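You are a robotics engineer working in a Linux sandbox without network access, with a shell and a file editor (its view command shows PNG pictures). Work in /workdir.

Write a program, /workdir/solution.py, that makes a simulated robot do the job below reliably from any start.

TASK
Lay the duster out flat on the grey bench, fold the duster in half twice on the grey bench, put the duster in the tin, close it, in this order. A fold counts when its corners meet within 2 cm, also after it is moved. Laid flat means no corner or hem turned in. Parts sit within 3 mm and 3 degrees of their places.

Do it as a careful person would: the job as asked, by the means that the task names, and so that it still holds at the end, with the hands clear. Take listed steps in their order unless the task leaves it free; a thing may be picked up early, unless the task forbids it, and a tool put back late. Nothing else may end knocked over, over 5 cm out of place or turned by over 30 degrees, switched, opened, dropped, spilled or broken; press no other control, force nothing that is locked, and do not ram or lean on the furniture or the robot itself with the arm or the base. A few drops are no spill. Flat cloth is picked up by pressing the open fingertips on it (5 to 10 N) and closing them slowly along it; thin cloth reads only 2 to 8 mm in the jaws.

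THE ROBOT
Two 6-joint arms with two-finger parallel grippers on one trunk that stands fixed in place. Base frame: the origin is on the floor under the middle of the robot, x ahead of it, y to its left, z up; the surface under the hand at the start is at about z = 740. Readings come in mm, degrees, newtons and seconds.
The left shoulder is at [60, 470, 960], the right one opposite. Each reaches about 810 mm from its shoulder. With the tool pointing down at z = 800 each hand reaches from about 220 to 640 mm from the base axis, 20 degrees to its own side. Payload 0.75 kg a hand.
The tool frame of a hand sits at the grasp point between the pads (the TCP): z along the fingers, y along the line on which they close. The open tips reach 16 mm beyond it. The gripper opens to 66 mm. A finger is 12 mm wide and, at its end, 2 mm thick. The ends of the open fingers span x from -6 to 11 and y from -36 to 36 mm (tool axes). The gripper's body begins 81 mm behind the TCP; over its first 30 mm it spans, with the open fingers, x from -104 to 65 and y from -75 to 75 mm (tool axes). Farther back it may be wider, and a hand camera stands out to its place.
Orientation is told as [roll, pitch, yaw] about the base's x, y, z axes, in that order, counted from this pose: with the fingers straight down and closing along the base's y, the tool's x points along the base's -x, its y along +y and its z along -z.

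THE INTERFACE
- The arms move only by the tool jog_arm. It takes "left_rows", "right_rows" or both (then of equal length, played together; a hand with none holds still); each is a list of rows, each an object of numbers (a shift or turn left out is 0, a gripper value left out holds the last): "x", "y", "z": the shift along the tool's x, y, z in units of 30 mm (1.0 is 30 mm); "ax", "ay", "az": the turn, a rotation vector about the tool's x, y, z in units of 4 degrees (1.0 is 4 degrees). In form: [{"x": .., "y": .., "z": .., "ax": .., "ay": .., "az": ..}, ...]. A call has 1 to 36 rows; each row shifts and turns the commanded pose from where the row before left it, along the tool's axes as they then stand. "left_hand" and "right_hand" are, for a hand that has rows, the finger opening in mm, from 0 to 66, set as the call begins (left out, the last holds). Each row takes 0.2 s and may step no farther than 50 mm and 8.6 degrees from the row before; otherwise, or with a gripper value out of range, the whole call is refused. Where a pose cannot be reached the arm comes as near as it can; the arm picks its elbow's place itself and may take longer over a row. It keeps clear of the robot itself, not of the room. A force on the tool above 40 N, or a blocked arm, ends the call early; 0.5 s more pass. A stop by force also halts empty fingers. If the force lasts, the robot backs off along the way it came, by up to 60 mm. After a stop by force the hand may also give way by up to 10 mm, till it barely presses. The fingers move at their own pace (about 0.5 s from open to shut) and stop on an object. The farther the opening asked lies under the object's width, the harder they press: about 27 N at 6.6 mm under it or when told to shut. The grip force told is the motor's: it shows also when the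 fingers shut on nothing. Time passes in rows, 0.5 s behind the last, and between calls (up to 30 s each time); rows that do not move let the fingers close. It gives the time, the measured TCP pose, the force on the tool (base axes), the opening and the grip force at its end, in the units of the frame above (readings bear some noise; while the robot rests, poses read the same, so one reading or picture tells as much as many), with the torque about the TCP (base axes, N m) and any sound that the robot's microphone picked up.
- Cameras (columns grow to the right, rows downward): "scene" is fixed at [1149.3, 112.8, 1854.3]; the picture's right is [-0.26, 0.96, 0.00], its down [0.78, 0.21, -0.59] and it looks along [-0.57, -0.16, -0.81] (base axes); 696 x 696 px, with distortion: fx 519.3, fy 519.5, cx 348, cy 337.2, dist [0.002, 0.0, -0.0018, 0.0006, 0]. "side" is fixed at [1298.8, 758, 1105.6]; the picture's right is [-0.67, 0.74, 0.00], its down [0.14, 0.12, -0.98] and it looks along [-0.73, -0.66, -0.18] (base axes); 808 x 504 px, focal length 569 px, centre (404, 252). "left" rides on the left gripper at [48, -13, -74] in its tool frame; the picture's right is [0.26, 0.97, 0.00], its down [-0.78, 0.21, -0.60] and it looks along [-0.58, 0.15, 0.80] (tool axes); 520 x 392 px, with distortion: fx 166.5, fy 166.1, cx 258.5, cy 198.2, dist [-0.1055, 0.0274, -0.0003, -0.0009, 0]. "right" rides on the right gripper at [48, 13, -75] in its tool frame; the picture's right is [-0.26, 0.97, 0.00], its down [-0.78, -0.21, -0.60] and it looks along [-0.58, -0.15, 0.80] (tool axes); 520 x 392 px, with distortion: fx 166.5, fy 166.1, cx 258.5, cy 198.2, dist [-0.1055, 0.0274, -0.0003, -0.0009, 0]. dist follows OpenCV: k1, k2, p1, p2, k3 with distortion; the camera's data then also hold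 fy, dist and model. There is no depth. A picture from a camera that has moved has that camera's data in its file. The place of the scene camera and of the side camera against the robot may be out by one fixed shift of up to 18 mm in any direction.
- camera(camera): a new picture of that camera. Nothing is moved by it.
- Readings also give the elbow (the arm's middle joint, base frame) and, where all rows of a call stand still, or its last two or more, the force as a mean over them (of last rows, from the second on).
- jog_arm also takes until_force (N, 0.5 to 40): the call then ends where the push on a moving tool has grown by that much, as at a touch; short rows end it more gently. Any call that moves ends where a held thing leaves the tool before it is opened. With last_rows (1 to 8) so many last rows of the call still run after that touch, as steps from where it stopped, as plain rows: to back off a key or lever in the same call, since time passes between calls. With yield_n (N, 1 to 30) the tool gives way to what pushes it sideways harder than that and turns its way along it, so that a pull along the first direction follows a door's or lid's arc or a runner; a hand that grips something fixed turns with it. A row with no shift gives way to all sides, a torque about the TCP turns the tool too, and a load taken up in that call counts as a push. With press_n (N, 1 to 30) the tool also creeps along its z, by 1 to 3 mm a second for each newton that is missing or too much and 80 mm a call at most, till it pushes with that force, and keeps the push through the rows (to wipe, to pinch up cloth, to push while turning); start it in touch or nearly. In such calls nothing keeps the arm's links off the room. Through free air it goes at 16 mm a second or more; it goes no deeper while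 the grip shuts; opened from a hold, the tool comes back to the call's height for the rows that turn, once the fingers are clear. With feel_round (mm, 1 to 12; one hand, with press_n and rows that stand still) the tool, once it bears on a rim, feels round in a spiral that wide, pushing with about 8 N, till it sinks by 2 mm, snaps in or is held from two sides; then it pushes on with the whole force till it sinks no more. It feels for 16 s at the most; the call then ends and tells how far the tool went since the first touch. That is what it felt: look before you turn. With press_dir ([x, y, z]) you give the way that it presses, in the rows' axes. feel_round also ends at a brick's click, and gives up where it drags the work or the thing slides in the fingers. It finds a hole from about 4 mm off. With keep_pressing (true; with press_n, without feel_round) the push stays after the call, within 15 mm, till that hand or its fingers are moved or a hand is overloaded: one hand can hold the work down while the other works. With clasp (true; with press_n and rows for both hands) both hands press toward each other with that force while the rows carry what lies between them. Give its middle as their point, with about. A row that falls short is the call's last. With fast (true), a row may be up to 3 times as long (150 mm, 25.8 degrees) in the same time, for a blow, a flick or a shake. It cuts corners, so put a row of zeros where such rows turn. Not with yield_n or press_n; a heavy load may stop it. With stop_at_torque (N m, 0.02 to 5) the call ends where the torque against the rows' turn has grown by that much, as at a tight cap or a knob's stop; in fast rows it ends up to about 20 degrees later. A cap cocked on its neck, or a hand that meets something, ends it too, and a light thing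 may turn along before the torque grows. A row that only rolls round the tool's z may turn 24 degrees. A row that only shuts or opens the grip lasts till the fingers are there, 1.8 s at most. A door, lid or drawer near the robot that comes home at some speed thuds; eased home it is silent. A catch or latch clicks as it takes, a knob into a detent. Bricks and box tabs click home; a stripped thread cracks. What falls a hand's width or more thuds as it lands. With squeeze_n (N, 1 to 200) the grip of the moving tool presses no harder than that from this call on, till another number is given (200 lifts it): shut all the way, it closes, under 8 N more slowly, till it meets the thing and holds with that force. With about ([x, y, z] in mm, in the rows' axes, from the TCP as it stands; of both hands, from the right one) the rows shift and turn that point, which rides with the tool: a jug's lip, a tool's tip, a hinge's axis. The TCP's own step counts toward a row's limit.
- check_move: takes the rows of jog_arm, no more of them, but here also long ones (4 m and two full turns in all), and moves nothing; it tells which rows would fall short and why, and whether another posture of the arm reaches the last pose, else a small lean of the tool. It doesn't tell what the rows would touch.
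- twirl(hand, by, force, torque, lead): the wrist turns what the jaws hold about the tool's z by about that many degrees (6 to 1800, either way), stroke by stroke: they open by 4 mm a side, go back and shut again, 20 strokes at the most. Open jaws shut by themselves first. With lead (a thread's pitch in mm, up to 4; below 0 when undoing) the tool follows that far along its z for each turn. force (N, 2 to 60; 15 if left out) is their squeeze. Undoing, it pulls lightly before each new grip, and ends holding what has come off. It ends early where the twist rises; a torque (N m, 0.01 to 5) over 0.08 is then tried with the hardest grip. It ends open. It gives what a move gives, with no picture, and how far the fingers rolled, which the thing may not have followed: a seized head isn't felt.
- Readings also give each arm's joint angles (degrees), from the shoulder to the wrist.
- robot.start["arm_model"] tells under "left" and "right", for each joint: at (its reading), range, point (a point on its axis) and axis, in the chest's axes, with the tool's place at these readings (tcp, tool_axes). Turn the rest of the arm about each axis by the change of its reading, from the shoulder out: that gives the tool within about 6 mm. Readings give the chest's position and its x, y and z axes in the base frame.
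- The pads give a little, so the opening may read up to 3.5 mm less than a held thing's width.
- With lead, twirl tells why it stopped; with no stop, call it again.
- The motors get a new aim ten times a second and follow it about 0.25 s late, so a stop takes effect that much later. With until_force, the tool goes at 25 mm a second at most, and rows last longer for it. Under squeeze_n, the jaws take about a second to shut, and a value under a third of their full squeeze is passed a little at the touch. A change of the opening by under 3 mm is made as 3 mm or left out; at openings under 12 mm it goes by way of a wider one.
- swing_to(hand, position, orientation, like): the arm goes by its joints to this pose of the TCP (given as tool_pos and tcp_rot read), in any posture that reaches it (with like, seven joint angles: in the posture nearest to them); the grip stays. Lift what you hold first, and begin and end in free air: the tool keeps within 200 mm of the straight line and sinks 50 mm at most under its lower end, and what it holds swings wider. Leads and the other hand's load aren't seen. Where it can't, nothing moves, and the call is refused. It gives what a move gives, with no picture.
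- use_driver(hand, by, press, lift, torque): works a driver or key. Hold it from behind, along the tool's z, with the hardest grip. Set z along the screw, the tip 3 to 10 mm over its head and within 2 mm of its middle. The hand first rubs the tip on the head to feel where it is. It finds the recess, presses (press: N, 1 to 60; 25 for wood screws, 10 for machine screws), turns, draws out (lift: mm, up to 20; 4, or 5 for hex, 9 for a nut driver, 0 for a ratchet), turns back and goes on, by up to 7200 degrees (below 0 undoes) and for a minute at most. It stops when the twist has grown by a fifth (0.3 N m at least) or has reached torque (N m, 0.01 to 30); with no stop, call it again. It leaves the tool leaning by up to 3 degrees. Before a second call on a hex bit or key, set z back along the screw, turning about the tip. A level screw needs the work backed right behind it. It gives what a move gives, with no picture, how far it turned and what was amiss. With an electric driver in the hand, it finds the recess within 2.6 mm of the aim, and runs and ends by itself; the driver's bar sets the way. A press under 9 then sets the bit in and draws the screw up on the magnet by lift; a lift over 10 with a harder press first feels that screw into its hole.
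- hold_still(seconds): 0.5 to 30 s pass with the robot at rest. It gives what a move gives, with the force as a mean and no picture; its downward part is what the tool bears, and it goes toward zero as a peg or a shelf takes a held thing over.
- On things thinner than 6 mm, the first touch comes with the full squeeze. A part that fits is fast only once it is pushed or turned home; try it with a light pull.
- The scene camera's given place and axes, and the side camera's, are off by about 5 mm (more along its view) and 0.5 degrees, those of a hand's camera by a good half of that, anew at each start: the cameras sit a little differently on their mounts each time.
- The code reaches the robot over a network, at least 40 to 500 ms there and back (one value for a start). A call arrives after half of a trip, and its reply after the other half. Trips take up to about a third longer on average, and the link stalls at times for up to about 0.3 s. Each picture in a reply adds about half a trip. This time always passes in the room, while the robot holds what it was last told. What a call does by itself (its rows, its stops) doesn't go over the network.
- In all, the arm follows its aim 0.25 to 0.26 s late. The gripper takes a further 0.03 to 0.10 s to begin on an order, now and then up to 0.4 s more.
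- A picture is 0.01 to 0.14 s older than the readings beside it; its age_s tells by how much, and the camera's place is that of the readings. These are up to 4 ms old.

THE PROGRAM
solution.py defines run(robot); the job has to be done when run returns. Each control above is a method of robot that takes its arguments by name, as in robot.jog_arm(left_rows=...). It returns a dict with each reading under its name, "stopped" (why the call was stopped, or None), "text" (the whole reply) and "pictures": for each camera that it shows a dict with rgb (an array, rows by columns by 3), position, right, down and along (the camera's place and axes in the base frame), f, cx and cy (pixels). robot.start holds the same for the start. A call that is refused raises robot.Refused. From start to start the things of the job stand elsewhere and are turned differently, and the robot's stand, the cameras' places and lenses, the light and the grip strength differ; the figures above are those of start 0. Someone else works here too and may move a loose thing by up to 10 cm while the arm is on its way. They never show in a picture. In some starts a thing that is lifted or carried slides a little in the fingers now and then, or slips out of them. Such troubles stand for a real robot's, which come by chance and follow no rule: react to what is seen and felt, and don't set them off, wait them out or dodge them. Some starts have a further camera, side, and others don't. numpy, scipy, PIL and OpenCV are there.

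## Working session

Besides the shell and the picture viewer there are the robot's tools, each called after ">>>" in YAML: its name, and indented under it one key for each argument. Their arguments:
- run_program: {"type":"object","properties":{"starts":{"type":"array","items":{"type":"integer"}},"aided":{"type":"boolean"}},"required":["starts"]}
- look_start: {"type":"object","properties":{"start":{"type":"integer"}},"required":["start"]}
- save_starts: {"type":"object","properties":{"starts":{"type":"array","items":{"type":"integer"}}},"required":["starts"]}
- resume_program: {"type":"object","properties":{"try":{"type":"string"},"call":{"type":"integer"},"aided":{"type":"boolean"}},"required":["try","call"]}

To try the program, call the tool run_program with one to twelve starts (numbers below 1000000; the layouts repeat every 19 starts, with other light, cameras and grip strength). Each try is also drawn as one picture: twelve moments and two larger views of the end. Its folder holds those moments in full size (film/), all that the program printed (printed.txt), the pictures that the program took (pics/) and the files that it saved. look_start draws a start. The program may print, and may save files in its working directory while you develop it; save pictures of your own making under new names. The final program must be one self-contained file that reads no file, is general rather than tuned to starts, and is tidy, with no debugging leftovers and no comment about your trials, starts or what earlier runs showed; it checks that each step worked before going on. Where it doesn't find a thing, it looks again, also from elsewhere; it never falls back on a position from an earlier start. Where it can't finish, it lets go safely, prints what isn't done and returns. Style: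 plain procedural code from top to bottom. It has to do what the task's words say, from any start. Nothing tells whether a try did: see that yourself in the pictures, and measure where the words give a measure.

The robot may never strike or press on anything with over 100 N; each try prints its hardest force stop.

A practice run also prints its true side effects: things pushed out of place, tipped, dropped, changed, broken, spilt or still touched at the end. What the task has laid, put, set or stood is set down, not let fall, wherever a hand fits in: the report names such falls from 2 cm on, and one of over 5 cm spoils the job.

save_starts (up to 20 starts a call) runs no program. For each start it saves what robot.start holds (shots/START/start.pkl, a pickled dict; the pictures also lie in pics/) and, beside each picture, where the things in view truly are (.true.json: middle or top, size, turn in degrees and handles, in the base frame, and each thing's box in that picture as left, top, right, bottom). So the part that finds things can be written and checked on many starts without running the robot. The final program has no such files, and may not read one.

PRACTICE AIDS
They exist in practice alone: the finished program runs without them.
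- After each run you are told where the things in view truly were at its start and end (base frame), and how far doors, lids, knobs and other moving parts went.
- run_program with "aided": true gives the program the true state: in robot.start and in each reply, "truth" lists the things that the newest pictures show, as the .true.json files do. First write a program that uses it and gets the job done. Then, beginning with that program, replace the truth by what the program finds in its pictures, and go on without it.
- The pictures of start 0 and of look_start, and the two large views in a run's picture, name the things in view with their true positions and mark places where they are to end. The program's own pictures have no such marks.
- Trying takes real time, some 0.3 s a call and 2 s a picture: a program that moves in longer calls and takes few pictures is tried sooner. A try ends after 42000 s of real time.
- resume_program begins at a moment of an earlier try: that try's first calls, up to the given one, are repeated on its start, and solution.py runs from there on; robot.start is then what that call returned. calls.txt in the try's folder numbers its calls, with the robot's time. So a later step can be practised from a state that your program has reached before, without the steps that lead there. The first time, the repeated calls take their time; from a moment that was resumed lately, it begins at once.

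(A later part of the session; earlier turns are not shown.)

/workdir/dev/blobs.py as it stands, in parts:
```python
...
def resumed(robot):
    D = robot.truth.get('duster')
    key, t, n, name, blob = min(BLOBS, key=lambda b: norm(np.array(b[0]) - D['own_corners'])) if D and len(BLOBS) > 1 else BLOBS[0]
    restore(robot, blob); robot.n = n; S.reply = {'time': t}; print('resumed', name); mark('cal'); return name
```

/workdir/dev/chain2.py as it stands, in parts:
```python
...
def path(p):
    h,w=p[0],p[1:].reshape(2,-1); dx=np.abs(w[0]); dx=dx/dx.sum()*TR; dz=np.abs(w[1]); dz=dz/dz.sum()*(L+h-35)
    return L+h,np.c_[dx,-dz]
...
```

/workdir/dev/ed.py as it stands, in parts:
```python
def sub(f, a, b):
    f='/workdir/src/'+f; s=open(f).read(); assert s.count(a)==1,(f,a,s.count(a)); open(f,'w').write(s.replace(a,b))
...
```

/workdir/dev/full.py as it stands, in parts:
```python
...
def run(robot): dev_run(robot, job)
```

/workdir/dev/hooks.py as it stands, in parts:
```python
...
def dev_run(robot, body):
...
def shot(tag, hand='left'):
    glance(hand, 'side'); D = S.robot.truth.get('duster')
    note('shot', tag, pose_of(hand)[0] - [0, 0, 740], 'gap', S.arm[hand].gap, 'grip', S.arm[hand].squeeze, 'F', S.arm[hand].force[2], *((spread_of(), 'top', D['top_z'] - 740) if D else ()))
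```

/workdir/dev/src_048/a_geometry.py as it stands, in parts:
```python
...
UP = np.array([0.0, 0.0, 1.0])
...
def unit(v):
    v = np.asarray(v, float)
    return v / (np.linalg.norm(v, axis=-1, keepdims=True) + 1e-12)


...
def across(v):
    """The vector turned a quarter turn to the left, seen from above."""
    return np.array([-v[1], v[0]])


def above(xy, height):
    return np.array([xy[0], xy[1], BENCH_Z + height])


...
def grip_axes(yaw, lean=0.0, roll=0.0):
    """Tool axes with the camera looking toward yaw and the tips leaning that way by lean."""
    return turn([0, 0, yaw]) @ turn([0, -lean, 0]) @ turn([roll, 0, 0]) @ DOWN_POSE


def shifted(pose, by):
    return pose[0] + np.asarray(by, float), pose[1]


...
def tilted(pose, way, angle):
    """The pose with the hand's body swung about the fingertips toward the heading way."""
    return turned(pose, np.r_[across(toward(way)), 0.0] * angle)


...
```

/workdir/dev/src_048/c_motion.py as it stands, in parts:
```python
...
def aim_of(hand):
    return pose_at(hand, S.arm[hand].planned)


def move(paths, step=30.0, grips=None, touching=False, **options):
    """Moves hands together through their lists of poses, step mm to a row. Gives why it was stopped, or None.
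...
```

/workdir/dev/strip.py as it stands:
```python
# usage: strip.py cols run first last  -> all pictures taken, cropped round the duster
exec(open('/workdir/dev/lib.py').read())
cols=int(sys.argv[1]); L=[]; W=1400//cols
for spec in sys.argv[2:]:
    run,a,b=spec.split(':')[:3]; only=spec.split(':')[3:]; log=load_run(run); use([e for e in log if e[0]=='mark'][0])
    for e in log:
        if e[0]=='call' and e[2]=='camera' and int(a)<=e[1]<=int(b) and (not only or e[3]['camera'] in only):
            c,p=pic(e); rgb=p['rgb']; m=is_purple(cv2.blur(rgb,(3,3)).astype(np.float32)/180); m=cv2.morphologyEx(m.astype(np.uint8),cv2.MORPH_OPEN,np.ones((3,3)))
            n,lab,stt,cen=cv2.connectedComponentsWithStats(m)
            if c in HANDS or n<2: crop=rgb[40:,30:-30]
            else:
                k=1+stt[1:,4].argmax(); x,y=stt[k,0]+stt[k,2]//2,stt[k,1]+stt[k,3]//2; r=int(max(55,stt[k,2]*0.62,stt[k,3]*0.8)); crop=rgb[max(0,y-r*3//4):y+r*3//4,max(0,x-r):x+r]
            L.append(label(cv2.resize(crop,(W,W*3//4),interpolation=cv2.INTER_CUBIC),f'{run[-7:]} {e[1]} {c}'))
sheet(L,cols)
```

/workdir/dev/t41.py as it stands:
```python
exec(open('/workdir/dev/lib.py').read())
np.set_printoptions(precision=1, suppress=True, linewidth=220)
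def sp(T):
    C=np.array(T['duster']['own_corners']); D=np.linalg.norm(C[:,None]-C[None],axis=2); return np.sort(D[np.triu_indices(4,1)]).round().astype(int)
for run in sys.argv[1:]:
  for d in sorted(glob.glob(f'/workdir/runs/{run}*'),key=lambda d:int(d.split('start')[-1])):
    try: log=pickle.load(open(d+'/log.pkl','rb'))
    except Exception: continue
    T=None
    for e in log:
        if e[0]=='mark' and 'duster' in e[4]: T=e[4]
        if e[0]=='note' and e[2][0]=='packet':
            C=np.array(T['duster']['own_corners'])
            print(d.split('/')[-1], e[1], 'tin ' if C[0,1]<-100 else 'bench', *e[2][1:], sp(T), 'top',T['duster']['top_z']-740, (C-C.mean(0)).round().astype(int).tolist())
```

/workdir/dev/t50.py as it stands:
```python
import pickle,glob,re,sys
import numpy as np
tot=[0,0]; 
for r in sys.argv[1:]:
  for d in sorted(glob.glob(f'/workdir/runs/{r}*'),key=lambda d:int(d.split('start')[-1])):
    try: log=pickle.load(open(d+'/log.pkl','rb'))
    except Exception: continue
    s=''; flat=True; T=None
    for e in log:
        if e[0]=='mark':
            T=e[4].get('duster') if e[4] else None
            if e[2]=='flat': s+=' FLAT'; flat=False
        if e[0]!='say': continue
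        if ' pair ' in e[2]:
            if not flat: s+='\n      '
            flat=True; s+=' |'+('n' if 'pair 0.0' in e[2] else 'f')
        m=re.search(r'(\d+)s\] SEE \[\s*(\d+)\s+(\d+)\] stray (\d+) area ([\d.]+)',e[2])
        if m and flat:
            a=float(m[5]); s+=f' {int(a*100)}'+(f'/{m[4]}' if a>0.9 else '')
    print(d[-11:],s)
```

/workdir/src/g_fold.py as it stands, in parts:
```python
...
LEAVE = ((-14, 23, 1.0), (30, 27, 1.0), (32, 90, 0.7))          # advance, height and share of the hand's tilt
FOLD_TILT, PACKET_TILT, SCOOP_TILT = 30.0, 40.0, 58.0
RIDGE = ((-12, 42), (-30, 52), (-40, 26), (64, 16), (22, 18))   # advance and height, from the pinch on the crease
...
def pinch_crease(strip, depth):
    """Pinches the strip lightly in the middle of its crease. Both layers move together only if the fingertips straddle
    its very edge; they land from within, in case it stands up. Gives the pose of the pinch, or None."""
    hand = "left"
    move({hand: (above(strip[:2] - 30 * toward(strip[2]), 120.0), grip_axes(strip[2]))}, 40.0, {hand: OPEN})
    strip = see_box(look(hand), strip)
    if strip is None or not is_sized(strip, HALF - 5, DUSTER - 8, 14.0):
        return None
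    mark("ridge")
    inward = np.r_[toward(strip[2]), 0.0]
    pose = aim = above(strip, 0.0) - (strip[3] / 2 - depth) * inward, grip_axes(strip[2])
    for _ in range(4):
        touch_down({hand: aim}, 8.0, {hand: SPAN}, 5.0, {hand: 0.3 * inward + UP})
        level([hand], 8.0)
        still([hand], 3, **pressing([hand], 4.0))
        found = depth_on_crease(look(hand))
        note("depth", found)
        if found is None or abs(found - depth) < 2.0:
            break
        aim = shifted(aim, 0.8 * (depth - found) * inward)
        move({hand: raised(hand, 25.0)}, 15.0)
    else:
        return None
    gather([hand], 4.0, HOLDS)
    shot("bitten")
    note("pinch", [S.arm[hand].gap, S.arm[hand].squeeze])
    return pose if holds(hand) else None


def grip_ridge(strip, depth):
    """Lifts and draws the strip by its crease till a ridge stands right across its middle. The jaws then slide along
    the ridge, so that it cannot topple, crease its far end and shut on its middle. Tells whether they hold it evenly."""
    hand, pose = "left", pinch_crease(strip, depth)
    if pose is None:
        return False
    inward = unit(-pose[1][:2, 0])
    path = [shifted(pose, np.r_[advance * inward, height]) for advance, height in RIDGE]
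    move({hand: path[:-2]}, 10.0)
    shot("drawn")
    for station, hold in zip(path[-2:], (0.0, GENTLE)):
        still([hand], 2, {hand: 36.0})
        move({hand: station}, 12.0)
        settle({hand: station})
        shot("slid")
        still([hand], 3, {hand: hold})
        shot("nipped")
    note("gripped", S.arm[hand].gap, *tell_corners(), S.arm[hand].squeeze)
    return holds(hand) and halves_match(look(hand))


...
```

>>> run_program:
  starts: [43,44,45,46,47,48,49,50,51,52,53,54]
  aided: true

```text
start 43: the program ran to its end; ended at 1002 s after 670 calls; force stops 0; side effects: lens cloth is still touched; picture: runs/051_start43/film.png
truly, at the start (base frame, mm): duster middle [448.0, 43.0, 756.0], its own corners [[451.0, 182.0, 741.0], [457.0, 78.0, 741.0], [494.0, -96.0, 741.0], [403.0, 54.0, 765.0]], 31% lying open; grey bench top [580.0, 60.0, 740.0], turned -90.0 degrees; box top [511.0, -316.0, 744.0], turned 20.0 degrees; tin middle [511.0, -316.0, 762.0], turned 20.0 degrees; blue lid middle [586.0, 414.0, 757.0], turned 135.0 degrees
truly, at the end (base frame, mm): duster middle [336.0, -26.0, 772.0], its own corners [[306.0, 38.0, 742.0], [370.0, 18.0, 747.0], [342.0, -13.0, 740.0], [320.0, -21.0, 741.0]], 19% lying open; grey bench top [580.0, 60.0, 740.0], turned -90.0 degrees; box top [511.0, -316.0, 744.0], turned 20.0 degrees; tin middle [511.0, -316.0, 762.0], turned 20.0 degrees; blue lid middle [454.0, 430.0, 757.0], turned -179.0 degrees
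time limit
wall 7527

start 44: the program ran to its end; ended at 1001 s after 598 calls; force stops 0; side effects: none; picture: runs/051_start44/film.png
truly, at the start (base frame, mm): duster middle [318.0, -52.0, 757.0], its own corners [[219.0, 23.0, 763.0], [317.0, -34.0, 741.0], [417.0, -150.0, 741.0], [406.0, -26.0, 741.0]], 33% lying open; grey bench top [530.0, -40.0, 740.0], turned -90.0 degrees; box top [470.0, -388.0, 744.0], turned -26.0 degrees; tin middle [470.0, -388.0, 762.0], turned -26.0 degrees; blue lid middle [432.0, 176.0, 757.0], turned -83.0 degrees
truly, at the end (base frame, mm): duster middle [469.0, -391.0, 747.0], its own corners [[547.0, -363.0, 746.0], [538.0, -361.0, 745.0], [545.0, -374.0, 745.0], [545.0, -366.0, 752.0]], 28% lying open; grey bench top [530.0, -40.0, 740.0], turned -90.0 degrees; box top [469.0, -389.0, 744.0], turned -26.0 degrees; tin middle [469.0, -389.0, 762.0], turned -26.0 degrees; blue lid middle [339.0, 14.0, 757.0], turned -116.0 degrees
time limit
wall 6528

start 45: the program ran to its end; ended at 1001 s after 643 calls; force stops 0; side effects: lens cloth is still touched; picture: runs/051_start45/film.png
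truly, at the start (base frame, mm): duster middle [361.0, -36.0, 752.0], its own corners [[300.0, 99.0, 741.0], [356.0, -4.0, 741.0], [433.0, -153.0, 741.0], [464.0, -67.0, 741.0]], 42% lying open; grey bench top [480.0, 10.0, 740.0], turned -90.0 degrees; box top [400.0, -286.0, 744.0], turned 97.0 degrees; tin middle [400.0, -286.0, 762.0], turned 97.0 degrees; blue lid middle [297.0, 244.0, 757.0], turned 171.0 degrees
truly, at the end (base frame, mm): duster middle [482.0, -19.0, 748.0], its own corners [[533.0, 115.0, 740.0], [515.0, 48.0, 740.0], [456.0, -160.0, 741.0], [537.0, -111.0, 741.0]], 43% lying open; grey bench top [480.0, 10.0, 740.0], turned -90.0 degrees; box top [400.0, -286.0, 744.0], turned 97.0 degrees; tin middle [400.0, -286.0, 762.0], turned 97.0 degrees; blue lid middle [298.0, 425.0, 757.0], turned -180.0 degrees; polishing holder leaflet middle [689.0, -240.0, 508.0], turned -90.0 degrees; etch cell leaflet middle [689.0, 260.0, 508.0], turned -90.0 degrees
time limit
wall 7632

start 46: the program ran to its end; ended at 1001 s after 755 calls; force stops 0; side effects: lens cloth is still touched; picture: runs/051_start46/film.png
truly, at the start (base frame, mm): duster middle [382.0, -6.0, 754.0], its own corners [[311.0, 94.0, 778.0], [377.0, 20.0, 741.0], [446.0, -96.0, 743.0], [494.0, -4.0, 741.0]], 41% lying open; grey bench top [530.0, 10.0, 740.0], turned -90.0 degrees; box top [366.0, -283.0, 744.0], turned 105.0 degrees; tin middle [366.0, -283.0, 762.0], turned 105.0 degrees; blue lid middle [415.0, 270.0, 757.0], turned 126.0 degrees
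truly, at the end (base frame, mm): duster middle [445.0, -4.0, 744.0], its own corners [[482.0, 123.0, 741.0], [538.0, -110.0, 742.0], [363.0, -140.0, 743.0], [355.0, 89.0, 741.0]], 70% lying open; grey bench top [530.0, 10.0, 740.0], turned -90.0 degrees; box top [366.0, -283.0, 744.0], turned 105.0 degrees; tin middle [366.0, -283.0, 762.0], turned 105.0 degrees; blue lid middle [413.0, 425.0, 757.0], turned -180.0 degrees; polishing holder leaflet middle [739.0, -240.0, 508.0], turned -90.0 degrees
time limit
wall 7398

start 47: the program ran to its end; ended at 561 s after 372 calls; force stops 0; side effects: none; picture: runs/051_start47/film.png
truly, at the start (base frame, mm): duster middle [421.0, -62.0, 752.0], its own corners [[322.0, 0.0, 743.0], [413.0, -58.0, 740.0], [526.0, -152.0, 741.0], [513.0, -22.0, 741.0]], 36% lying open; grey bench top [530.0, -40.0, 740.0], turned -90.0 degrees; box top [374.0, -369.0, 744.0], turned -90.0 degrees; tin middle [374.0, -369.0, 762.0], turned -90.0 degrees; blue lid middle [424.0, 225.0, 757.0], turned 33.0 degrees
truly, at the end (base frame, mm): duster middle [365.0, -359.0, 747.0], its own corners [[412.0, -295.0, 754.0], [409.0, -294.0, 745.0], [411.0, -290.0, 750.0], [406.0, -290.0, 756.0]], 28% lying open; grey bench top [530.0, -40.0, 740.0], turned -90.0 degrees; box top [374.0, -371.0, 744.0], turned -89.0 degrees; tin middle [374.0, -371.0, 762.0], turned -89.0 degrees; blue lid middle [373.0, -372.0, 796.0], turned 91.0 degrees
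wall 3707

start 48: the program ran to its end; ended at 1001 s after 749 calls; force stops 0; side effects: lens cloth is still touched; picture: runs/051_start48/film.png
truly, at the start (base frame, mm): duster middle [424.0, -12.0, 754.0], its own corners [[335.0, 52.0, 742.0], [423.0, 8.0, 741.0], [515.0, -77.0, 742.0], [535.0, 8.0, 743.0]], 38% lying open; grey bench top [530.0, -40.0, 740.0], turned -90.0 degrees; box top [398.0, -328.0, 744.0], turned -101.0 degrees; tin middle [398.0, -328.0, 762.0], turned -101.0 degrees; blue lid middle [511.0, 324.0, 757.0], turned 135.0 degrees
truly, at the end (base frame, mm): duster middle [398.0, 37.0, 741.0], its own corners [[452.0, -81.0, 751.0], [453.0, 158.0, 746.0], [452.0, 160.0, 741.0], [451.0, -84.0, 751.0]], 53% lying open; grey bench top [530.0, -40.0, 740.0], turned -90.0 degrees; box top [398.0, -328.0, 744.0], turned -101.0 degrees; tin middle [398.0, -328.0, 762.0], turned -101.0 degrees; blue lid middle [450.0, 427.0, 757.0], turned 180.0 degrees
time limit
wall 6680

start 49: the program ran to its end; ended at 742 s after 532 calls; force stops 0; side effects: none; picture: runs/051_start49/film.png
truly, at the start (base frame, mm): duster middle [369.0, 59.0, 755.0], its own corners [[266.0, 112.0, 746.0], [358.0, 67.0, 741.0], [473.0, -27.0, 741.0], [452.0, 119.0, 741.0]], 38% lying open; grey bench top [530.0, 60.0, 740.0], turned -90.0 degrees; box top [408.0, -233.0, 744.0], turned -91.0 degrees; tin middle [408.0, -233.0, 762.0], turned -91.0 degrees; blue lid middle [515.0, 325.0, 757.0], turned 143.0 degrees
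truly, at the end (base frame, mm): duster middle [495.0, -264.0, 748.0], its own corners [[557.0, -207.0, 745.0], [551.0, -209.0, 745.0], [554.0, -222.0, 745.0], [558.0, -210.0, 749.0]], 27% lying open; grey bench top [530.0, 60.0, 740.0], turned -90.0 degrees; box top [494.0, -261.0, 744.0], turned -91.0 degrees; tin middle [494.0, -261.0, 762.0], turned -91.0 degrees; blue lid middle [494.0, -260.0, 796.0], turned 179.0 degrees
wall 5247

start 50: the program ran to its end; ended at 1000 s after 692 calls; force stops 0; side effects: lens cloth is still touched; picture: runs/051_start50/film.png
truly, at the start (base frame, mm): duster middle [359.0, -128.0, 753.0], its own corners [[325.0, 12.0, 746.0], [345.0, -99.0, 741.0], [438.0, -227.0, 741.0], [462.0, -115.0, 742.0]], 43% lying open; grey bench top [480.0, -90.0, 740.0], turned -90.0 degrees; box top [406.0, -460.0, 744.0], turned -22.0 degrees; tin middle [406.0, -460.0, 762.0], turned -22.0 degrees; blue lid middle [486.0, 170.0, 757.0], turned 112.0 degrees
truly, at the end (base frame, mm): duster middle [410.0, -5.0, 743.0], its own corners [[505.0, -75.0, 740.0], [504.0, 109.0, 741.0], [309.0, 126.0, 741.0], [285.0, -116.0, 741.0]], 84% lying open; grey bench top [480.0, -90.0, 740.0], turned -90.0 degrees; box top [406.0, -460.0, 744.0], turned -22.0 degrees; tin middle [406.0, -460.0, 762.0], turned -22.0 degrees; blue lid middle [449.0, 397.0, 757.0], turned 91.0 degrees; etch cell leaflet middle [689.0, 160.0, 508.0], turned -90.0 degrees; polishing holder leaflet middle [689.0, -340.0, 508.0], turned -90.0 degrees
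time limit
wall 7018

start 51: the program ran to its end; ended at 1000 s after 643 calls; force stops 0; side effects: lens cloth is still touched; picture: runs/051_start51/film.png
truly, at the start (base frame, mm): duster middle [273.0, -1.0, 755.0], its own corners [[196.0, 92.0, 754.0], [280.0, 30.0, 741.0], [334.0, -120.0, 741.0], [377.0, 8.0, 741.0]], 39% lying open; grey bench top [480.0, 10.0, 740.0], turned -90.0 degrees; box top [281.0, -322.0, 744.0], turned -177.0 degrees; tin middle [281.0, -322.0, 762.0], turned -177.0 degrees; blue lid middle [282.0, 264.0, 757.0], turned -85.0 degrees
truly, at the end (base frame, mm): duster middle [348.0, -39.0, 750.0], its own corners [[314.0, 104.0, 757.0], [303.0, -100.0, 741.0], [390.0, -181.0, 751.0], [426.0, 42.0, 741.0]], 48% lying open; grey bench top [480.0, 10.0, 740.0], turned -90.0 degrees; box top [281.0, -322.0, 744.0], turned -177.0 degrees; tin middle [281.0, -322.0, 762.0], turned -177.0 degrees; blue lid middle [303.0, 426.0, 757.0], turned -89.0 degrees
time limit
wall 7585

start 52: the program ran to its end; ended at 1000 s after 689 calls; force stops 0; side effects: lens cloth is still touched; picture: runs/051_start52/film.png
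truly, at the start (base frame, mm): duster middle [443.0, -80.0, 755.0], its own corners [[370.0, 3.0, 751.0], [437.0, -61.0, 741.0], [536.0, -161.0, 741.0], [539.0, -86.0, 741.0]], 32% lying open; grey bench top [530.0, -40.0, 740.0], turned -90.0 degrees; box top [475.0, -399.0, 744.0], turned -165.0 degrees; tin middle [475.0, -399.0, 762.0], turned -165.0 degrees; blue lid middle [503.0, 196.0, 757.0], turned -12.0 degrees
truly, at the end (base frame, mm): duster middle [436.0, -2.0, 742.0], its own corners [[322.0, -132.0, 740.0], [529.0, -118.0, 741.0], [552.0, 124.0, 740.0], [308.0, 116.0, 746.0]], 97% lying open; grey bench top [530.0, -40.0, 740.0], turned -90.0 degrees; box top [475.0, -399.0, 744.0], turned -165.0 degrees; tin middle [475.0, -399.0, 762.0], turned -165.0 degrees; blue lid middle [446.0, 424.0, 757.0], turned 0.0 degrees; etch cell leaflet middle [739.0, 210.0, 508.0], turned -90.0 degrees
time limit
wall 6632

start 53: the program ran to its end; ended at 1001 s after 644 calls; force stops 0; side effects: lens cloth is still touched; picture: runs/051_start53/film.png
truly, at the start (base frame, mm): duster middle [343.0, -30.0, 754.0], its own corners [[306.0, 108.0, 741.0], [319.0, -13.0, 741.0], [423.0, -111.0, 741.0], [438.0, -21.0, 741.0]], 38% lying open; grey bench top [480.0, 10.0, 740.0], turned -90.0 degrees; box top [433.0, -280.0, 744.0], turned 96.0 degrees; tin middle [433.0, -280.0, 762.0], turned 96.0 degrees; blue lid middle [342.0, 263.0, 757.0], turned -39.0 degrees
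truly, at the end (base frame, mm): duster middle [308.0, -7.0, 923.0], its own corners [[316.0, 116.0, 973.0], [309.0, 101.0, 805.0], [339.0, -130.0, 828.0], [346.0, -100.0, 986.0]], 16% lying open; grey bench top [480.0, 10.0, 740.0], turned -90.0 degrees; box top [433.0, -280.0, 744.0], turned 96.0 degrees; tin middle [433.0, -280.0, 762.0], turned 96.0 degrees; blue lid middle [342.0, 427.0, 757.0], turned 0.0 degrees
time limit
wall 6804

start 54: the program ran to its end; ended at 359 s after 248 calls; force stops 1, the hardest at 40 N; side effects: none; picture: runs/051_start54/film.png
truly, at the start (base frame, mm): duster middle [359.0, -78.0, 753.0], its own corners [[325.0, 62.0, 746.0], [345.0, -49.0, 741.0], [438.0, -177.0, 741.0], [462.0, -65.0, 741.0]], 43% lying open; grey bench top [480.0, -40.0, 740.0], turned -90.0 degrees; box top [391.0, -371.0, 744.0], turned 133.0 degrees; tin middle [391.0, -371.0, 762.0], turned 133.0 degrees; blue lid middle [297.0, 186.0, 757.0], turned -141.0 degrees
truly, at the end (base frame, mm): duster middle [389.0, -370.0, 747.0], its own corners [[394.0, -289.0, 748.0], [393.0, -289.0, 747.0], [394.0, -288.0, 746.0], [396.0, -293.0, 745.0]], 28% lying open; grey bench top [480.0, -40.0, 740.0], turned -90.0 degrees; box top [394.0, -373.0, 744.0], turned 133.0 degrees; tin middle [394.0, -373.0, 762.0], turned 133.0 degrees; blue lid middle [395.0, -372.0, 796.0], turned -137.0 degrees
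wall 2376
```

```bash
cd /workdir; python3 dev/t50.py 051; python3 dev/t41.py 051 | cut -c1-200; cat > dev/f3.py <<'E'
import pickle,glob,re,sys
for r in sys.argv[1:]:
  for d in sorted(glob.glob(f'/workdir/runs/{r}*'),key=lambda d:int(d.split('start')[-1])):
    try: log=pickle.load(open(d+'/log.pkl','rb'))
    except Exception: continue
    print('==',d[-11:]); on=False; line=''
    for e in log:
        if e[0]=='mark' and e[2]=='flat':
            if line: print(line)
            on=True; line=f' FLAT@{e[1]}'
        if e[0]=='call' and on and 'force on the tool' in (e[4].get('stopped') or ''): line+=' FORCE'
        if e[0]!='say' or not on: continue
        t=re.sub(r'\[ +','[',re.sub(' +',' ',e[2].split('] ',1)[1]))
        if t.startswith(('pair','smooth','lid','drag')): on=False; continue
        if t.startswith('SEE'): m=re.search(r'SEE (\[.*?\]) stray (\d+)(.*?(\[.*\]))?',t); line+=f'\n   {e[1]} see {m[1]} s{m[2]} {m[4]}'
        elif t.startswith('depth'): line+=' d'+t[6:]
        elif t.startswith('shot'):
            m=re.search(r'shot (\w+).*gap ([\d.]+) grip ([\d.]+).*?(\[.*\])',t)
            if m and m[1]!='slid': sp=m[4].strip('[]').split(); line+=f' {m[1][0]}:{m[2]}/{float(m[3]):.0f}({sp[1]},{sp[2]}-{sp[5]})'
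        elif t.startswith(('uneven','packet','taken')) or t.startswith('pinch') and '0.0' in t: line+=' '+t
    print(line)
E
python3 dev/f3.py 051
```

```text
051_start43  37 |f 35 |n 33 |f 31 27 |n 43 |n 59 |f 87 99/16 99/19 98/15 |n 82 |f 67 89 84 95/7 96/8 100/3 FLAT
       |n
051_start44  30 |f 79 |f 79 |n 63 84 80 86 |f 68 75 84 80 83 |n 90 101/15 101/18 101/18 |f 89 98/10 100/4 FLAT FLAT
051_start45  46 |f 67 72 96/10 96/8 100/5 FLAT
       |f 44 |n 53 |f 38 |n 51 |n 70 62 62 |f 73 101/7 FLAT
       |n 62 62 57 |f 51 |f
051_start46  46 |f 46 |f 46 |f 49 27 |f 37 |n 48 |f 54 |n 55 |f 35 |n 35 |f 28 |n 36 |f 37 |f 40 |n 63 65 |n 84 88 92/20 92/19 93/20 |f 92/41 93/38 98/24 98/25 98/24 |f 69 |f
051_start47  37 |n 37 |f 60 66 80 79 91/11 95/6 99/5 FLAT
051_start48  41 |f 43 |n 79 80 96/10 98/16 99/15 99/16 |f 78 |n 82 |n 84 91/23 96/25 90 96/26 |f 78 |f 57 77 92/13 96/10 99/10 FLAT
       |f 45 |n 78 |f 80 78 97/9 98/10 99/6 FLAT
051_start49  38 |f 76 88 82 89 |f 64 |n 68 |f 81 84 79 87 74 88 |n 91/23 100/7 FLAT
051_start50  46 |f 68 93/23 99/8 FLAT
       |f 94/25 99/9 FLAT
       |f 42 |n 46 |f 77 82
051_start51  40 |f 88 92/51 83 91/37 |n 72 80 95/8 96/6 96/7 |f 82 100/5 FLAT
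       |n 44 |f 27 |f 38 |n 42 |n 43 |n
051_start52  34 |f 34 |n 34 |f 34 37 |f 26 |n 56 |f 84 93/19 96/12 97/9 98/11 |f 84 86 93/20 92/24 94/20 |f 93/32 95/17 95/15 |n 83 82 101/7 FLAT
       |f 68 79 94/25 95/30 95/28 |f 71 84 94/30
051_start53  42 |f 60 65 86 90 96/28 94/25 96/28 |f 77 88 96/16 98/7 FLAT FLAT
       |f 47 |f 92/19 97/10 100/7 FLAT
       |f
051_start54  48 |f 79 96/7 100/5 FLAT
051_start43 637 bench [138.7 185.1] 0.73 [ 28  60  68  95 107 131] top 50.0 [[-48, 38, 8], [69, -19, -3], [11, -36, -3], [-31, 18, -3]]
051_start44 548 bench [127.4 127.5] 0.95 [ 5 26 26 27 27 28] top 22.0 [[-1, 7, 8], [-12, -6, -10], [15, -5, -10], [-1, 3, 12]]
051_start44 576 tin  [126.  124.3] 0.96 [ 7  9 11 11 11 15] top 20.0 [[3, 3, -1], [-6, 5, -2], [1, -8, -2], [1, 0, 5]]
051_start47 308 bench [123.7 124.7] 0.97 [ 3  3  4 31 33 34] top 15.0 [[4, 6, 2], [-12, -22, -2], [6, 8, 0], [2, 8, 0]]
051_start47 336 tin  [122.7 125.3] 0.93 [ 6  7  8  8 10 12] top 18.0 [[2, -3, 3], [0, -2, -6], [2, 2, -1], [-4, 2, 5]]
051_start49 468 bench [124.6 124.6] 0.96 [ 2  3  4 11 12 12] top 19.0 [[0, 4, 0], [-2, 2, -1], [2, -8, -1], [0, 3, 3]]
051_start49 496 tin  [127.7 124.9] 0.94 [ 5  6  8 13 13 15] top 26.0 [[2, 5, -1], [-4, 3, -1], [-1, -10, -1], [3, 2, 3]]
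051_start54 181 bench [123. 125.] 0.97 [3 3 6 6 7 7] top 13.0 [[2, -2, 1], [-3, 2, 1], [-1, 4, 0], [1, -4, -1]]
051_start54 209 tin  [121.9 126.5] 0.97 [1 2 2 5 5 5] top 17.0 [[0, 1, 2], [-1, 1, 0], [0, 2, 0], [2, -3, -2]]
== 051_start43
 FLAT@463
   491 see [131 243] s6 [6 9 244 244 248 248] d11.7 d4.0 d1.0 b:1.9/25(22,217-243) d:1.9/25(25,193-218) n:2.1/33(29,177-212) n:2.6/2(37,168-207)
   555 see [122 201] s10 [10 35 172 176 207 211]
   566 see [123 226] s18 [6 29 175 177 203 206] d5.1 d4.3 d2.8 b:1.7/25(24,184-214) d:1.8/25(23,164-196) n:2.0/33(64,170-210) n:2.3/31(69,157-209) uneven [-2.2 14.6] [112.9 217. ]
   635 see [151 132] s37 [28 60 68 95 107 131] packet [138.7 185.1] 0.73
   643 see [143 133] s30 [28 60 68 95 107 131]
== 051_start44
 FLAT@420 pinch [1.9, 0.0]
   453 see [226 244] s21 [200 245 246 248 329 335]
 FLAT@464
   490 see [123 243] s11 [6 8 243 245 246 248] d7.2 d3.0 b:2.2/28(5,237-240) d:2.2/28(5,173-177) n:3.8/33(5,162-164) n:4.2/12(5,164-166) uneven [-0.7 5.1] [162.6 161.4]
   546 see [124 121] s10 [5 26 26 27 27 28] packet [127.4 127.5] 0.95 taken 2.6 [6 25 26 26 26 28]
   576 see [120 125] s3 [7 9 11 11 11 15] packet [126. 124.3] 0.96
== 051_start45
 FLAT@129
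   159 see [137 248] s21 [10 26 232 241 248 256]
 FLAT@424
   455 see [120 247] s15 [4 9 239 242 248 251] d7.2 d1.0 b:1.7/22(24,220-238) d:1.9/22(23,183-207) n:2.5/28(36,177-219) n:2.7/1(36,175-209)
   509 see [134 201] s14 [12 39 175 183 207 213]
   520 see [136 216] s22 [9 39 167 174 201 207]
   526 see [136 216] s22 [9 39 167 174 201 207]
== 051_start46

== 051_start47
 FLAT@220
   247 see [119 242] s4 [1 2 246 246 247 247] d4.2 d1.0 b:1.9/29(3,236-237) d:1.9/30(2,168-169) n:3.4/33(4,162-164) n:4.2/10(2,165-165) uneven [3.7 1.4] [160.5 160.8]
   306 see [121 124] s11 [3 3 4 31 33 34] packet [123.7 124.7] 0.97 taken 3.0 [3 4 5 32 34 35]
   336 see [120 122] s10 [6 7 8 8 10 12] packet [122.7 125.3] 0.93
== 051_start48
 FLAT@459
   486 see [119 248] s16 [9 14 238 244 246 252] dNone b:1.5/25(12,232-254) d:1.5/25(11,231-249) n:1.8/25(14,229-246) n:2.2/2(21,227-247)
   531 see [111 218] s34 [4 20 231 234 244 248]
   537 see [111 218] s34 [4 20 231 234 244 248]
 FLAT@705
   733 see [119 242] s10 [3 5 240 242 243 245] d5.0
== 051_start49
 FLAT@334
   361 see [119 245] s10 [4 4 245 246 247 248] d3.6 b:1.6/25(3,241-245) d:1.6/25(3,230-233) n:0.0/26(4,237-244) n:2.1/0(4,237-244)
   405 see [125 223] s30 [4 4 237 240 241 244]
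   417 see [119 244] s5 [2 4 243 245 245 247] d2.4 b:2.1/32(4,233-237) d:2.1/32(3,165-168) n:4.2/33(2,163-164) n:4.4/12(2,163-166) uneven [4.7 10. ] [163.6 164.8]
   466 see [120 113] s5 [2 3 4 11 12 12] packet [124.6 124.6] 0.96 taken 2.6 [3 4 5 10 12 13]
   496 see [121 125] s3 [5 6 8 13 13 15] packet [127.7 124.9] 0.94
== 051_start50
 FLAT@113
   141 see [120 248] s9 [8 12 236 242 247 253] d4.8 d1.7 b:2.2/25(10,226-239) d:2.2/26(9,153-167) n:5.0/26(8,155-166) n:4.8/9(6,158-168) uneven [-5.6 -20.6] [159.1 165.6]
   193 see [121 167] s13 [5 5 159 163 164 168]
   205 see [124 225] s19 [5 5 190 194 195 199] d6.0 d4.5 d3.3 d0.4 b:2.1/22(6,203-211) d:2.1/22(6,145-152) n:2.2/26(4,148-155) n:3.0/1(6,150-158)
   272 see [132 166] s13 [4 7 149 153 156 160]
   278 see [132 166] s13 [4 7 149 153 156 160]
 FLAT@335
   362 see [132 249] s17 [8 15 235 243 245 253] d9.9 d5.0 d3.5 b:1.6/20(10,236-248) d:1.6/20(11,205-217) n:1.9/26(13,217-226) n:2.4/1(12,219-225)
   415 see [122 208] s34 [8 12 219 220 224 225]
   427 see [121 226] s17 [3 14 234 235 236 236] dNone b:0.0/8(13,226-230) pinch [0.0, 8.4]
   453 see [115 211] s17 [4 13 226 227 228 230]
   465 see [122 228] s11 [2 14 240 240 241 242] dNone b:0.0/10(14,231-232) pinch [0.0, 10.0]
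   490 see [120 211] s16 [2 14 231 232 232 232]
   502 see [133 225] s18 [1 15 240 240 242 242] dNone b:1.6/22(15,223-225) d:1.6/22(11,204-207) n:1.8/26(10,219-227) n:2.2/2(11,219-230)
   552 see [136 198] s41 [5 11 219 224 225 229]
== 051_start51
 FLAT@243
   272 see [120 247] s6 [4 6 243 244 248 249] d2.0 b:1.6/28(5,241-246) d:1.3/28(5,229-233) n:1.9/33(55,212-236) n:2.2/2(38,226-241) uneven [64.6 -71.1] [98.2 355.9]
   314 see [124 228] s27 [10 39 236 240 245 248]
   326 see [125 245] s9 [7 34 231 237 249 255] d8.4 d0.5 b:1.9/30(25,229-243) d:1.9/30(27,154-177) n:2.6/33(29,153-172) n:2.6/33(28,159-181) uneven [-13.6 16.3] [106.6 238.8]
   380 see [123 164] s11 [7 30 156 163 173 179]
   392 see [133 216] s30 [7 33 155 162 180 187]
   398 see [132 215] s29 [7 33 155 162 180 187]
== 051_start52
 FLAT@453
   478 see [118 248] s6 [4 8 240 244 247 251] d2.0 b:1.8/27(14,215-232) d:1.8/27(14,203-218) n:1.4/33(36,227-240) n:1.4/0(40,228-245)
   519 see [142 231] s43 [16 45 228 236 242 252]
   530 see [142 230] s43 [16 45 228 236 242 252]
   536 see [142 231] s43 [16 45 228 236 242 252]
== 051_start53
 FLAT@226 pinch [1.7, 0.0]
   253 see [205 238] s13 [190 197 244 248 307 319]
 FLAT@277
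   307 see [120 244] s12 [3 9 243 245 249 251] d5.0 d1.4 b:2.2/22(7,230-236) d:2.2/22(5,161-166) n:4.1/29(7,160-161) n:4.3/11(13,162-168) uneven [16.1 -14.9] [149.9 180.7]
   369 see [123 163] s21 [2 13 163 163 168 168]
   381 see [123 197] s20 [2 13 186 187 193 194]
   387 see [123 197] s20 [2 13 186 187 193 194]
 FLAT@491
   528 see [137 251] s21 [24 57 222 245 246 269]
   534 see [137 251] s21 [24 57 222 245 246 269]
   546 see [136 249] s14 [24 58 222 245 246 269] d4.1 d7.1 d5.3 d3.6
   587 see [130 252] s24 [39 63 207 242 244 275]
   598 see [134 258] s19 [37 63 206 242 242 275]
   604 see [134 258] s19 [37 63 206 242 242 275]
== 051_start54
 FLAT@101
   129 see [121 243] s2 [3 5 241 244 246 249] d0.8 b:2.1/28(5,225-231) d:2.1/28(5,162-168) n:3.9/33(3,158-163) n:4.4/9(3,162-166) uneven [1.5 -1.7] [161.7 170.4]
   179 see [122 121] s5 [3 3 6 6 7 7] packet [123. 125.] 0.97 taken 2.9 [4 5 6 6 7 7]
   209 see [120 124] s4 [1 2 2 5 5 5] packet [121.9 126.5] 0.97
```

```bash
cd /workdir; cat > dev/shots.py <<'E'
# usage: shots.py cols tags run[:k,k] ...
import sys,pickle,subprocess
cols,tags=sys.argv[1],sys.argv[2].split(','); specs=[]
for a in sys.argv[3:]:
    run,*ks=a.split(':'); log=pickle.load(open(f'/workdir/runs/{run}/log.pkl','rb')); k=-1
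    for e in log:
        if e[0]=='note' and e[2][0]=='depth': last=e[1]
        if e[0]=='note' and e[2][0]=='shot':
            if e[2][1]=='bitten': k+=1
            if not ks or str(k) in ks[0].split(','):
                if e[2][1]=='bitten' and 'depth' in tags: specs.append(f'{run}:{last}:{last}')
                if e[2][1] in tags: specs.append(f'{run}:{e[1]-1}:{e[1]}')
subprocess.run(['python3','/workdir/dev/strip.py',cols]+specs)
E
python3 dev/shots.py 5 depth,bitten,drawn 051_start49:0,1 051_start51:0 051_start43:0 051_start45:0 051_start52:0 051_start47:0
```

```text
(no output)
```

View /workdir/pics/m.png

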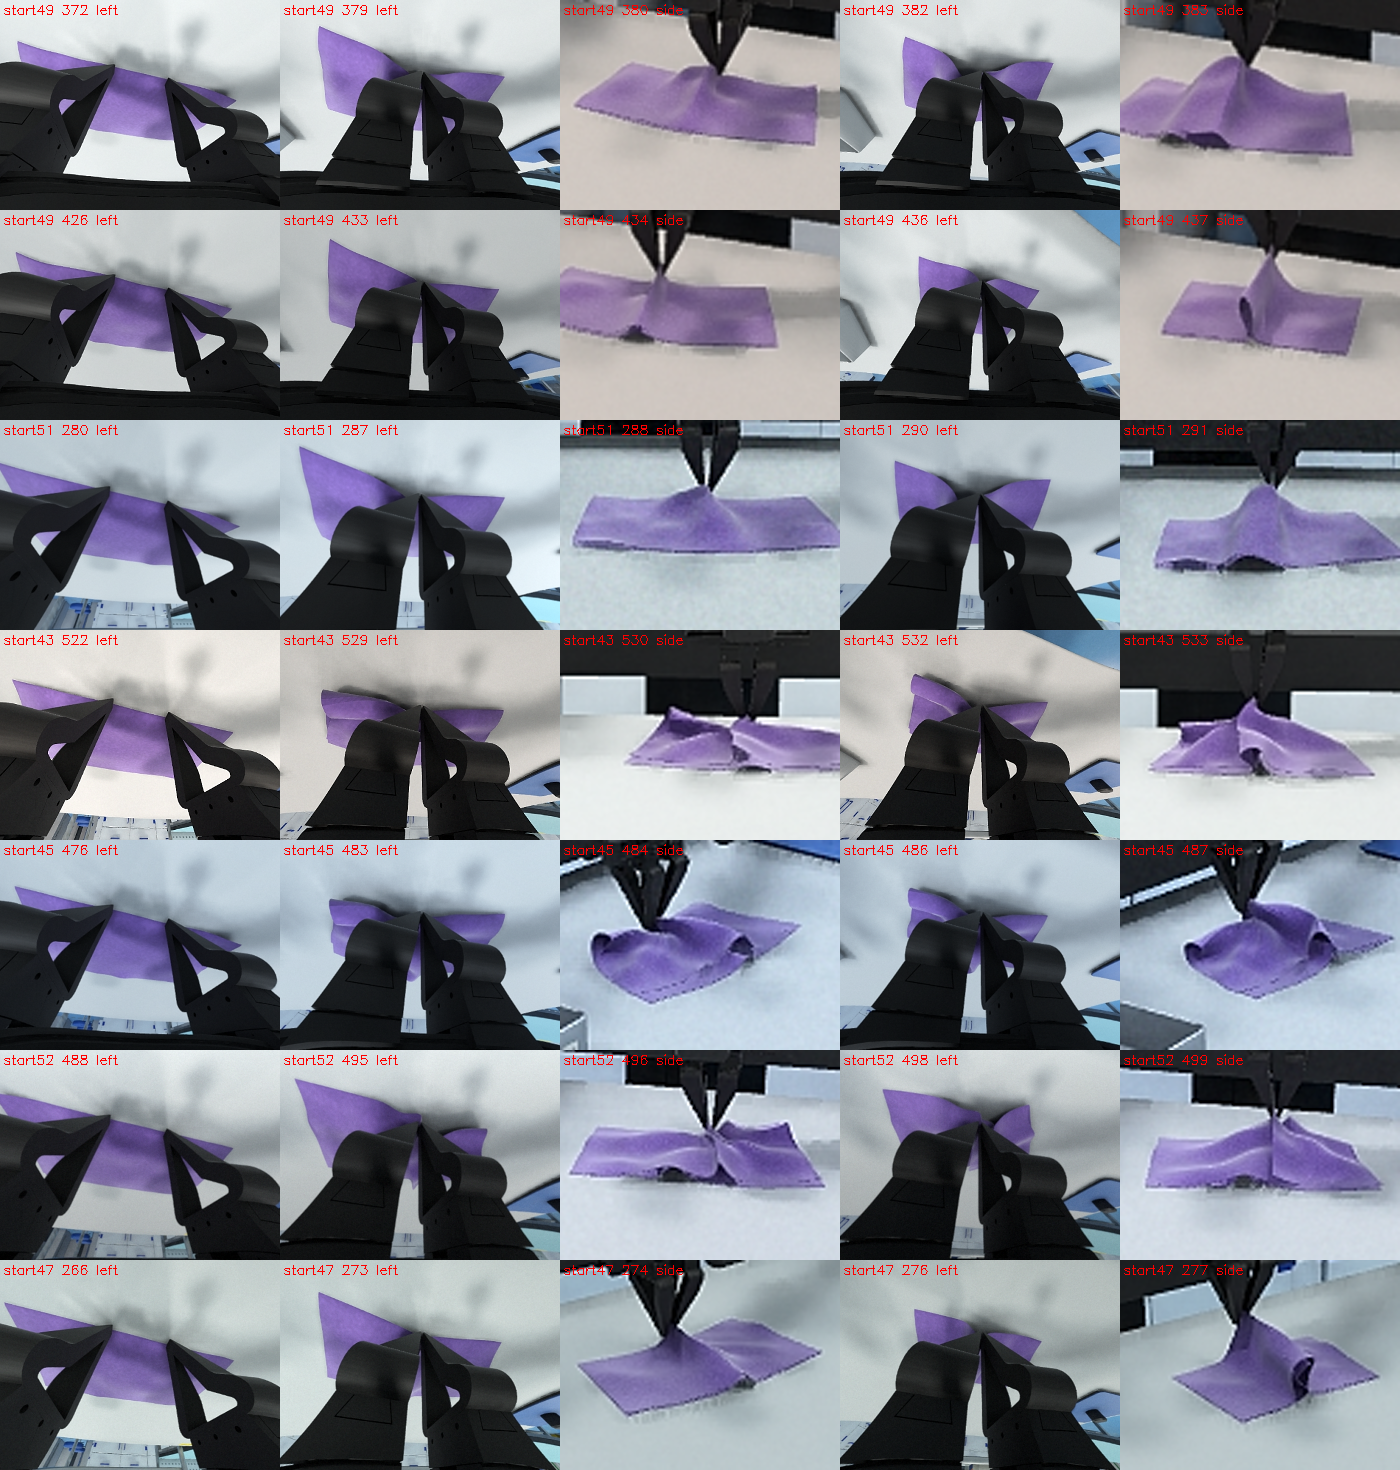

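```bash
cd /workdir; grep -nE "^TIP|^def tilted|^def grip_axes" -A7 src/a_geometry.py | head -50; python3 - <<'E'
exec(open('/workdir/dev/ed.py').read())
sub('g_fold.py','''    pose = aim = above(strip, 0.0) - (strip[3] / 2 - depth) * inward, grip_axes(strip[2])
''','''    pose = above(strip, 0.0) - (strip[3] / 2 - depth) * inward, grip_axes(strip[2])
    aim = tilted(shifted(pose, 2.0 * UP + ASIDE * np.r_[across(inward[:2]), 0]), strip[2], CREASE_TILT)
''')
sub('g_fold.py','''    move({hand: path[:-2]}, 10.0)
''','''    move({hand: [(place, aim_of(hand)[1]) for place, _ in path[:-2]]}, 10.0)
''')
sub('g_fold.py','FOLD_TILT, PACKET_TILT, SCOOP_TILT = 30.0, 40.0, 58.0','FOLD_TILT, CREASE_TILT, PACKET_TILT, SCOOP_TILT = 30.0, 25.0, 40.0, 58.0\nASIDE = 0.0')
E
python3 dev/resume.py 048_start32:181 > dev/blobs.py
cat > dev/x1.py <<'E'
VERBOSE = True
LIMIT = 1e9
import os
def body(robot):
    global ASIDE
    resumed(robot); R = np.random.default_rng(int.from_bytes(os.urandom(4), 'big'))
    depth, ASIDE = R.uniform(-2.5, 2.5), R.uniform(-4, 4)
    print('depth', round(depth, 1), 'aside', round(ASIDE, 1), _time.strftime('%H:%M:%S'))
    pose = pinch_crease(np.array([396.0, 40.7, -0.4, 119.0, 243.0]), depth)
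    if pose is not None:
        inward = unit(-pose[1][:2, 0]); hand = 'left'
        move({hand: [(pose[0] + np.r_[a * inward, h], aim_of(hand)[1]) for a, h in RIDGE[:-2]]}, 10.0); shot('drawn')
def run(robot): dev_run(robot, body)
E
dev/build.sh dev/blobs.py dev/x1.py
```

```text
21:TIP = np.array([3.0, 0.0, 16.0])            # the middle between the fingertips, in tool axes
22-OPEN = 66.0
23-PATIENCE = 3000.0                           # seconds after which no new attempt is begun
24-
25-BENCH_Z = 740.0
26-BENCH_HALF = (342.0, 592.0)
27-LID_HALF, LID_TOP, LID_PLATE = 87.0, 6.0, 1.0
28-TIN_HALF, TIN_INSIDE, TIN_HEIGHT, TIN_FLOOR = 85.0, 82.0, 43.5, 4.0
--
87:def grip_axes(yaw, lean=0.0, roll=0.0):
88-    """Tool axes with the camera looking toward yaw and the tips leaning that way by lean."""
89-    return turn([0, 0, yaw]) @ turn([0, -lean, 0]) @ turn([roll, 0, 0]) @ DOWN_POSE
90-
91-
92-def shifted(pose, by):
93-    return pose[0] + np.asarray(by, float), pose[1]
94-
--
100:def tilted(pose, way, angle):
101-    """The pose with the hand's body swung about the fingertips toward the heading way."""
102-    return turned(pose, np.r_[across(toward(way)), 0.0] * angle)
103-
104-
105-def between(a, b, share):
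106-    return a[0] + share * (b[0] - a[0]), turn(share * turn_between(a[1], b[1])) @ a[1]
107-
BUILD OK
```

>>> resume_program:
  try: "048_start32"
  call: 181
  aided: true

```text
start 32: the program ran to its end; ended at 327 s after 21 calls; force stops 0; side effects: lens cloth is still touched; picture: runs/052_start32/film.png
truly, at the start (base frame, mm): duster middle [273.0, -1.0, 755.0], its own corners [[196.0, 92.0, 754.0], [280.0, 30.0, 741.0], [334.0, -120.0, 741.0], [377.0, 8.0, 741.0]], 39% lying open; grey bench top [480.0, 10.0, 740.0], turned -90.0 degrees; box top [281.0, -322.0, 744.0], turned -177.0 degrees; tin middle [281.0, -322.0, 762.0], turned -177.0 degrees; blue lid middle [282.0, 264.0, 757.0], turned -85.0 degrees
truly, at the end (base frame, mm): duster middle [371.0, 41.0, 750.0], its own corners [[422.0, 135.0, 741.0], [429.0, -52.0, 741.0], [430.0, -51.0, 741.0], [422.0, 129.0, 746.0]], 40% lying open; grey bench top [480.0, 10.0, 740.0], turned -90.0 degrees; box top [281.0, -322.0, 744.0], turned -177.0 degrees; tin middle [281.0, -322.0, 762.0], turned -177.0 degrees; blue lid middle [306.0, 427.0, 757.0], turned -89.0 degrees
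resumed 048_start32:181
depth -2.1 aside -3.1 13:30:55
[191 311s] depth -4.1
[199 321s] shot bitten [328.8  39.3   9.4] gap 1.9 grip 16.6 F -3.4 [  1   6 237 238 242 243] top 29.0
[199 321s] pinch [1.9, 16.6]
[202 325s] shot drawn [294.4  37.5  32.3] gap 1.9 grip 16.9 F 1.9 [  1   8 180 181 186 187] top 52.0
wall 199
```

>>> resume_program:
  try: "048_start32"
  call: 181
  aided: true

```text
start 32: the program ran to its end; ended at 324 s after 19 calls; force stops 0; side effects: lens cloth is still touched; picture: runs/053_start32/film.png
truly, at the start (base frame, mm): duster middle [273.0, -1.0, 755.0], its own corners [[196.0, 92.0, 754.0], [280.0, 30.0, 741.0], [334.0, -120.0, 741.0], [377.0, 8.0, 741.0]], 39% lying open; grey bench top [480.0, 10.0, 740.0], turned -90.0 degrees; box top [281.0, -322.0, 744.0], turned -177.0 degrees; tin middle [281.0, -322.0, 762.0], turned -177.0 degrees; blue lid middle [282.0, 264.0, 757.0], turned -85.0 degrees
truly, at the end (base frame, mm): duster middle [370.0, 39.0, 749.0], its own corners [[423.0, 133.0, 741.0], [424.0, -55.0, 741.0], [425.0, -53.0, 741.0], [423.0, 128.0, 746.0]], 38% lying open; grey bench top [480.0, 10.0, 740.0], turned -90.0 degrees; box top [281.0, -322.0, 744.0], turned -177.0 degrees; tin middle [281.0, -322.0, 762.0], turned -177.0 degrees; blue lid middle [306.0, 427.0, 757.0], turned -89.0 degrees
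resumed 048_start32:181
depth 1.6 aside 0.6 13:36:47
[189 309s] depth 1.0
[197 319s] shot bitten [332.3  44.8  10.8] gap 2.5 grip 18.5 F -2.6 [  2   6 233 235 238 240] top 30.0
[197 319s] pinch [2.5, 18.5]
[200 323s] shot drawn [299.3  36.2  32.7] gap 2.5 grip 18.1 F 0.7 [  2   7 181 183 186 188] top 51.0
wall 131
```

```bash
cd /workdir; python3 dev/shots.py 5 depth,bitten,drawn 052_start32 053_start32 049_start32
```

```text
(no output)
```

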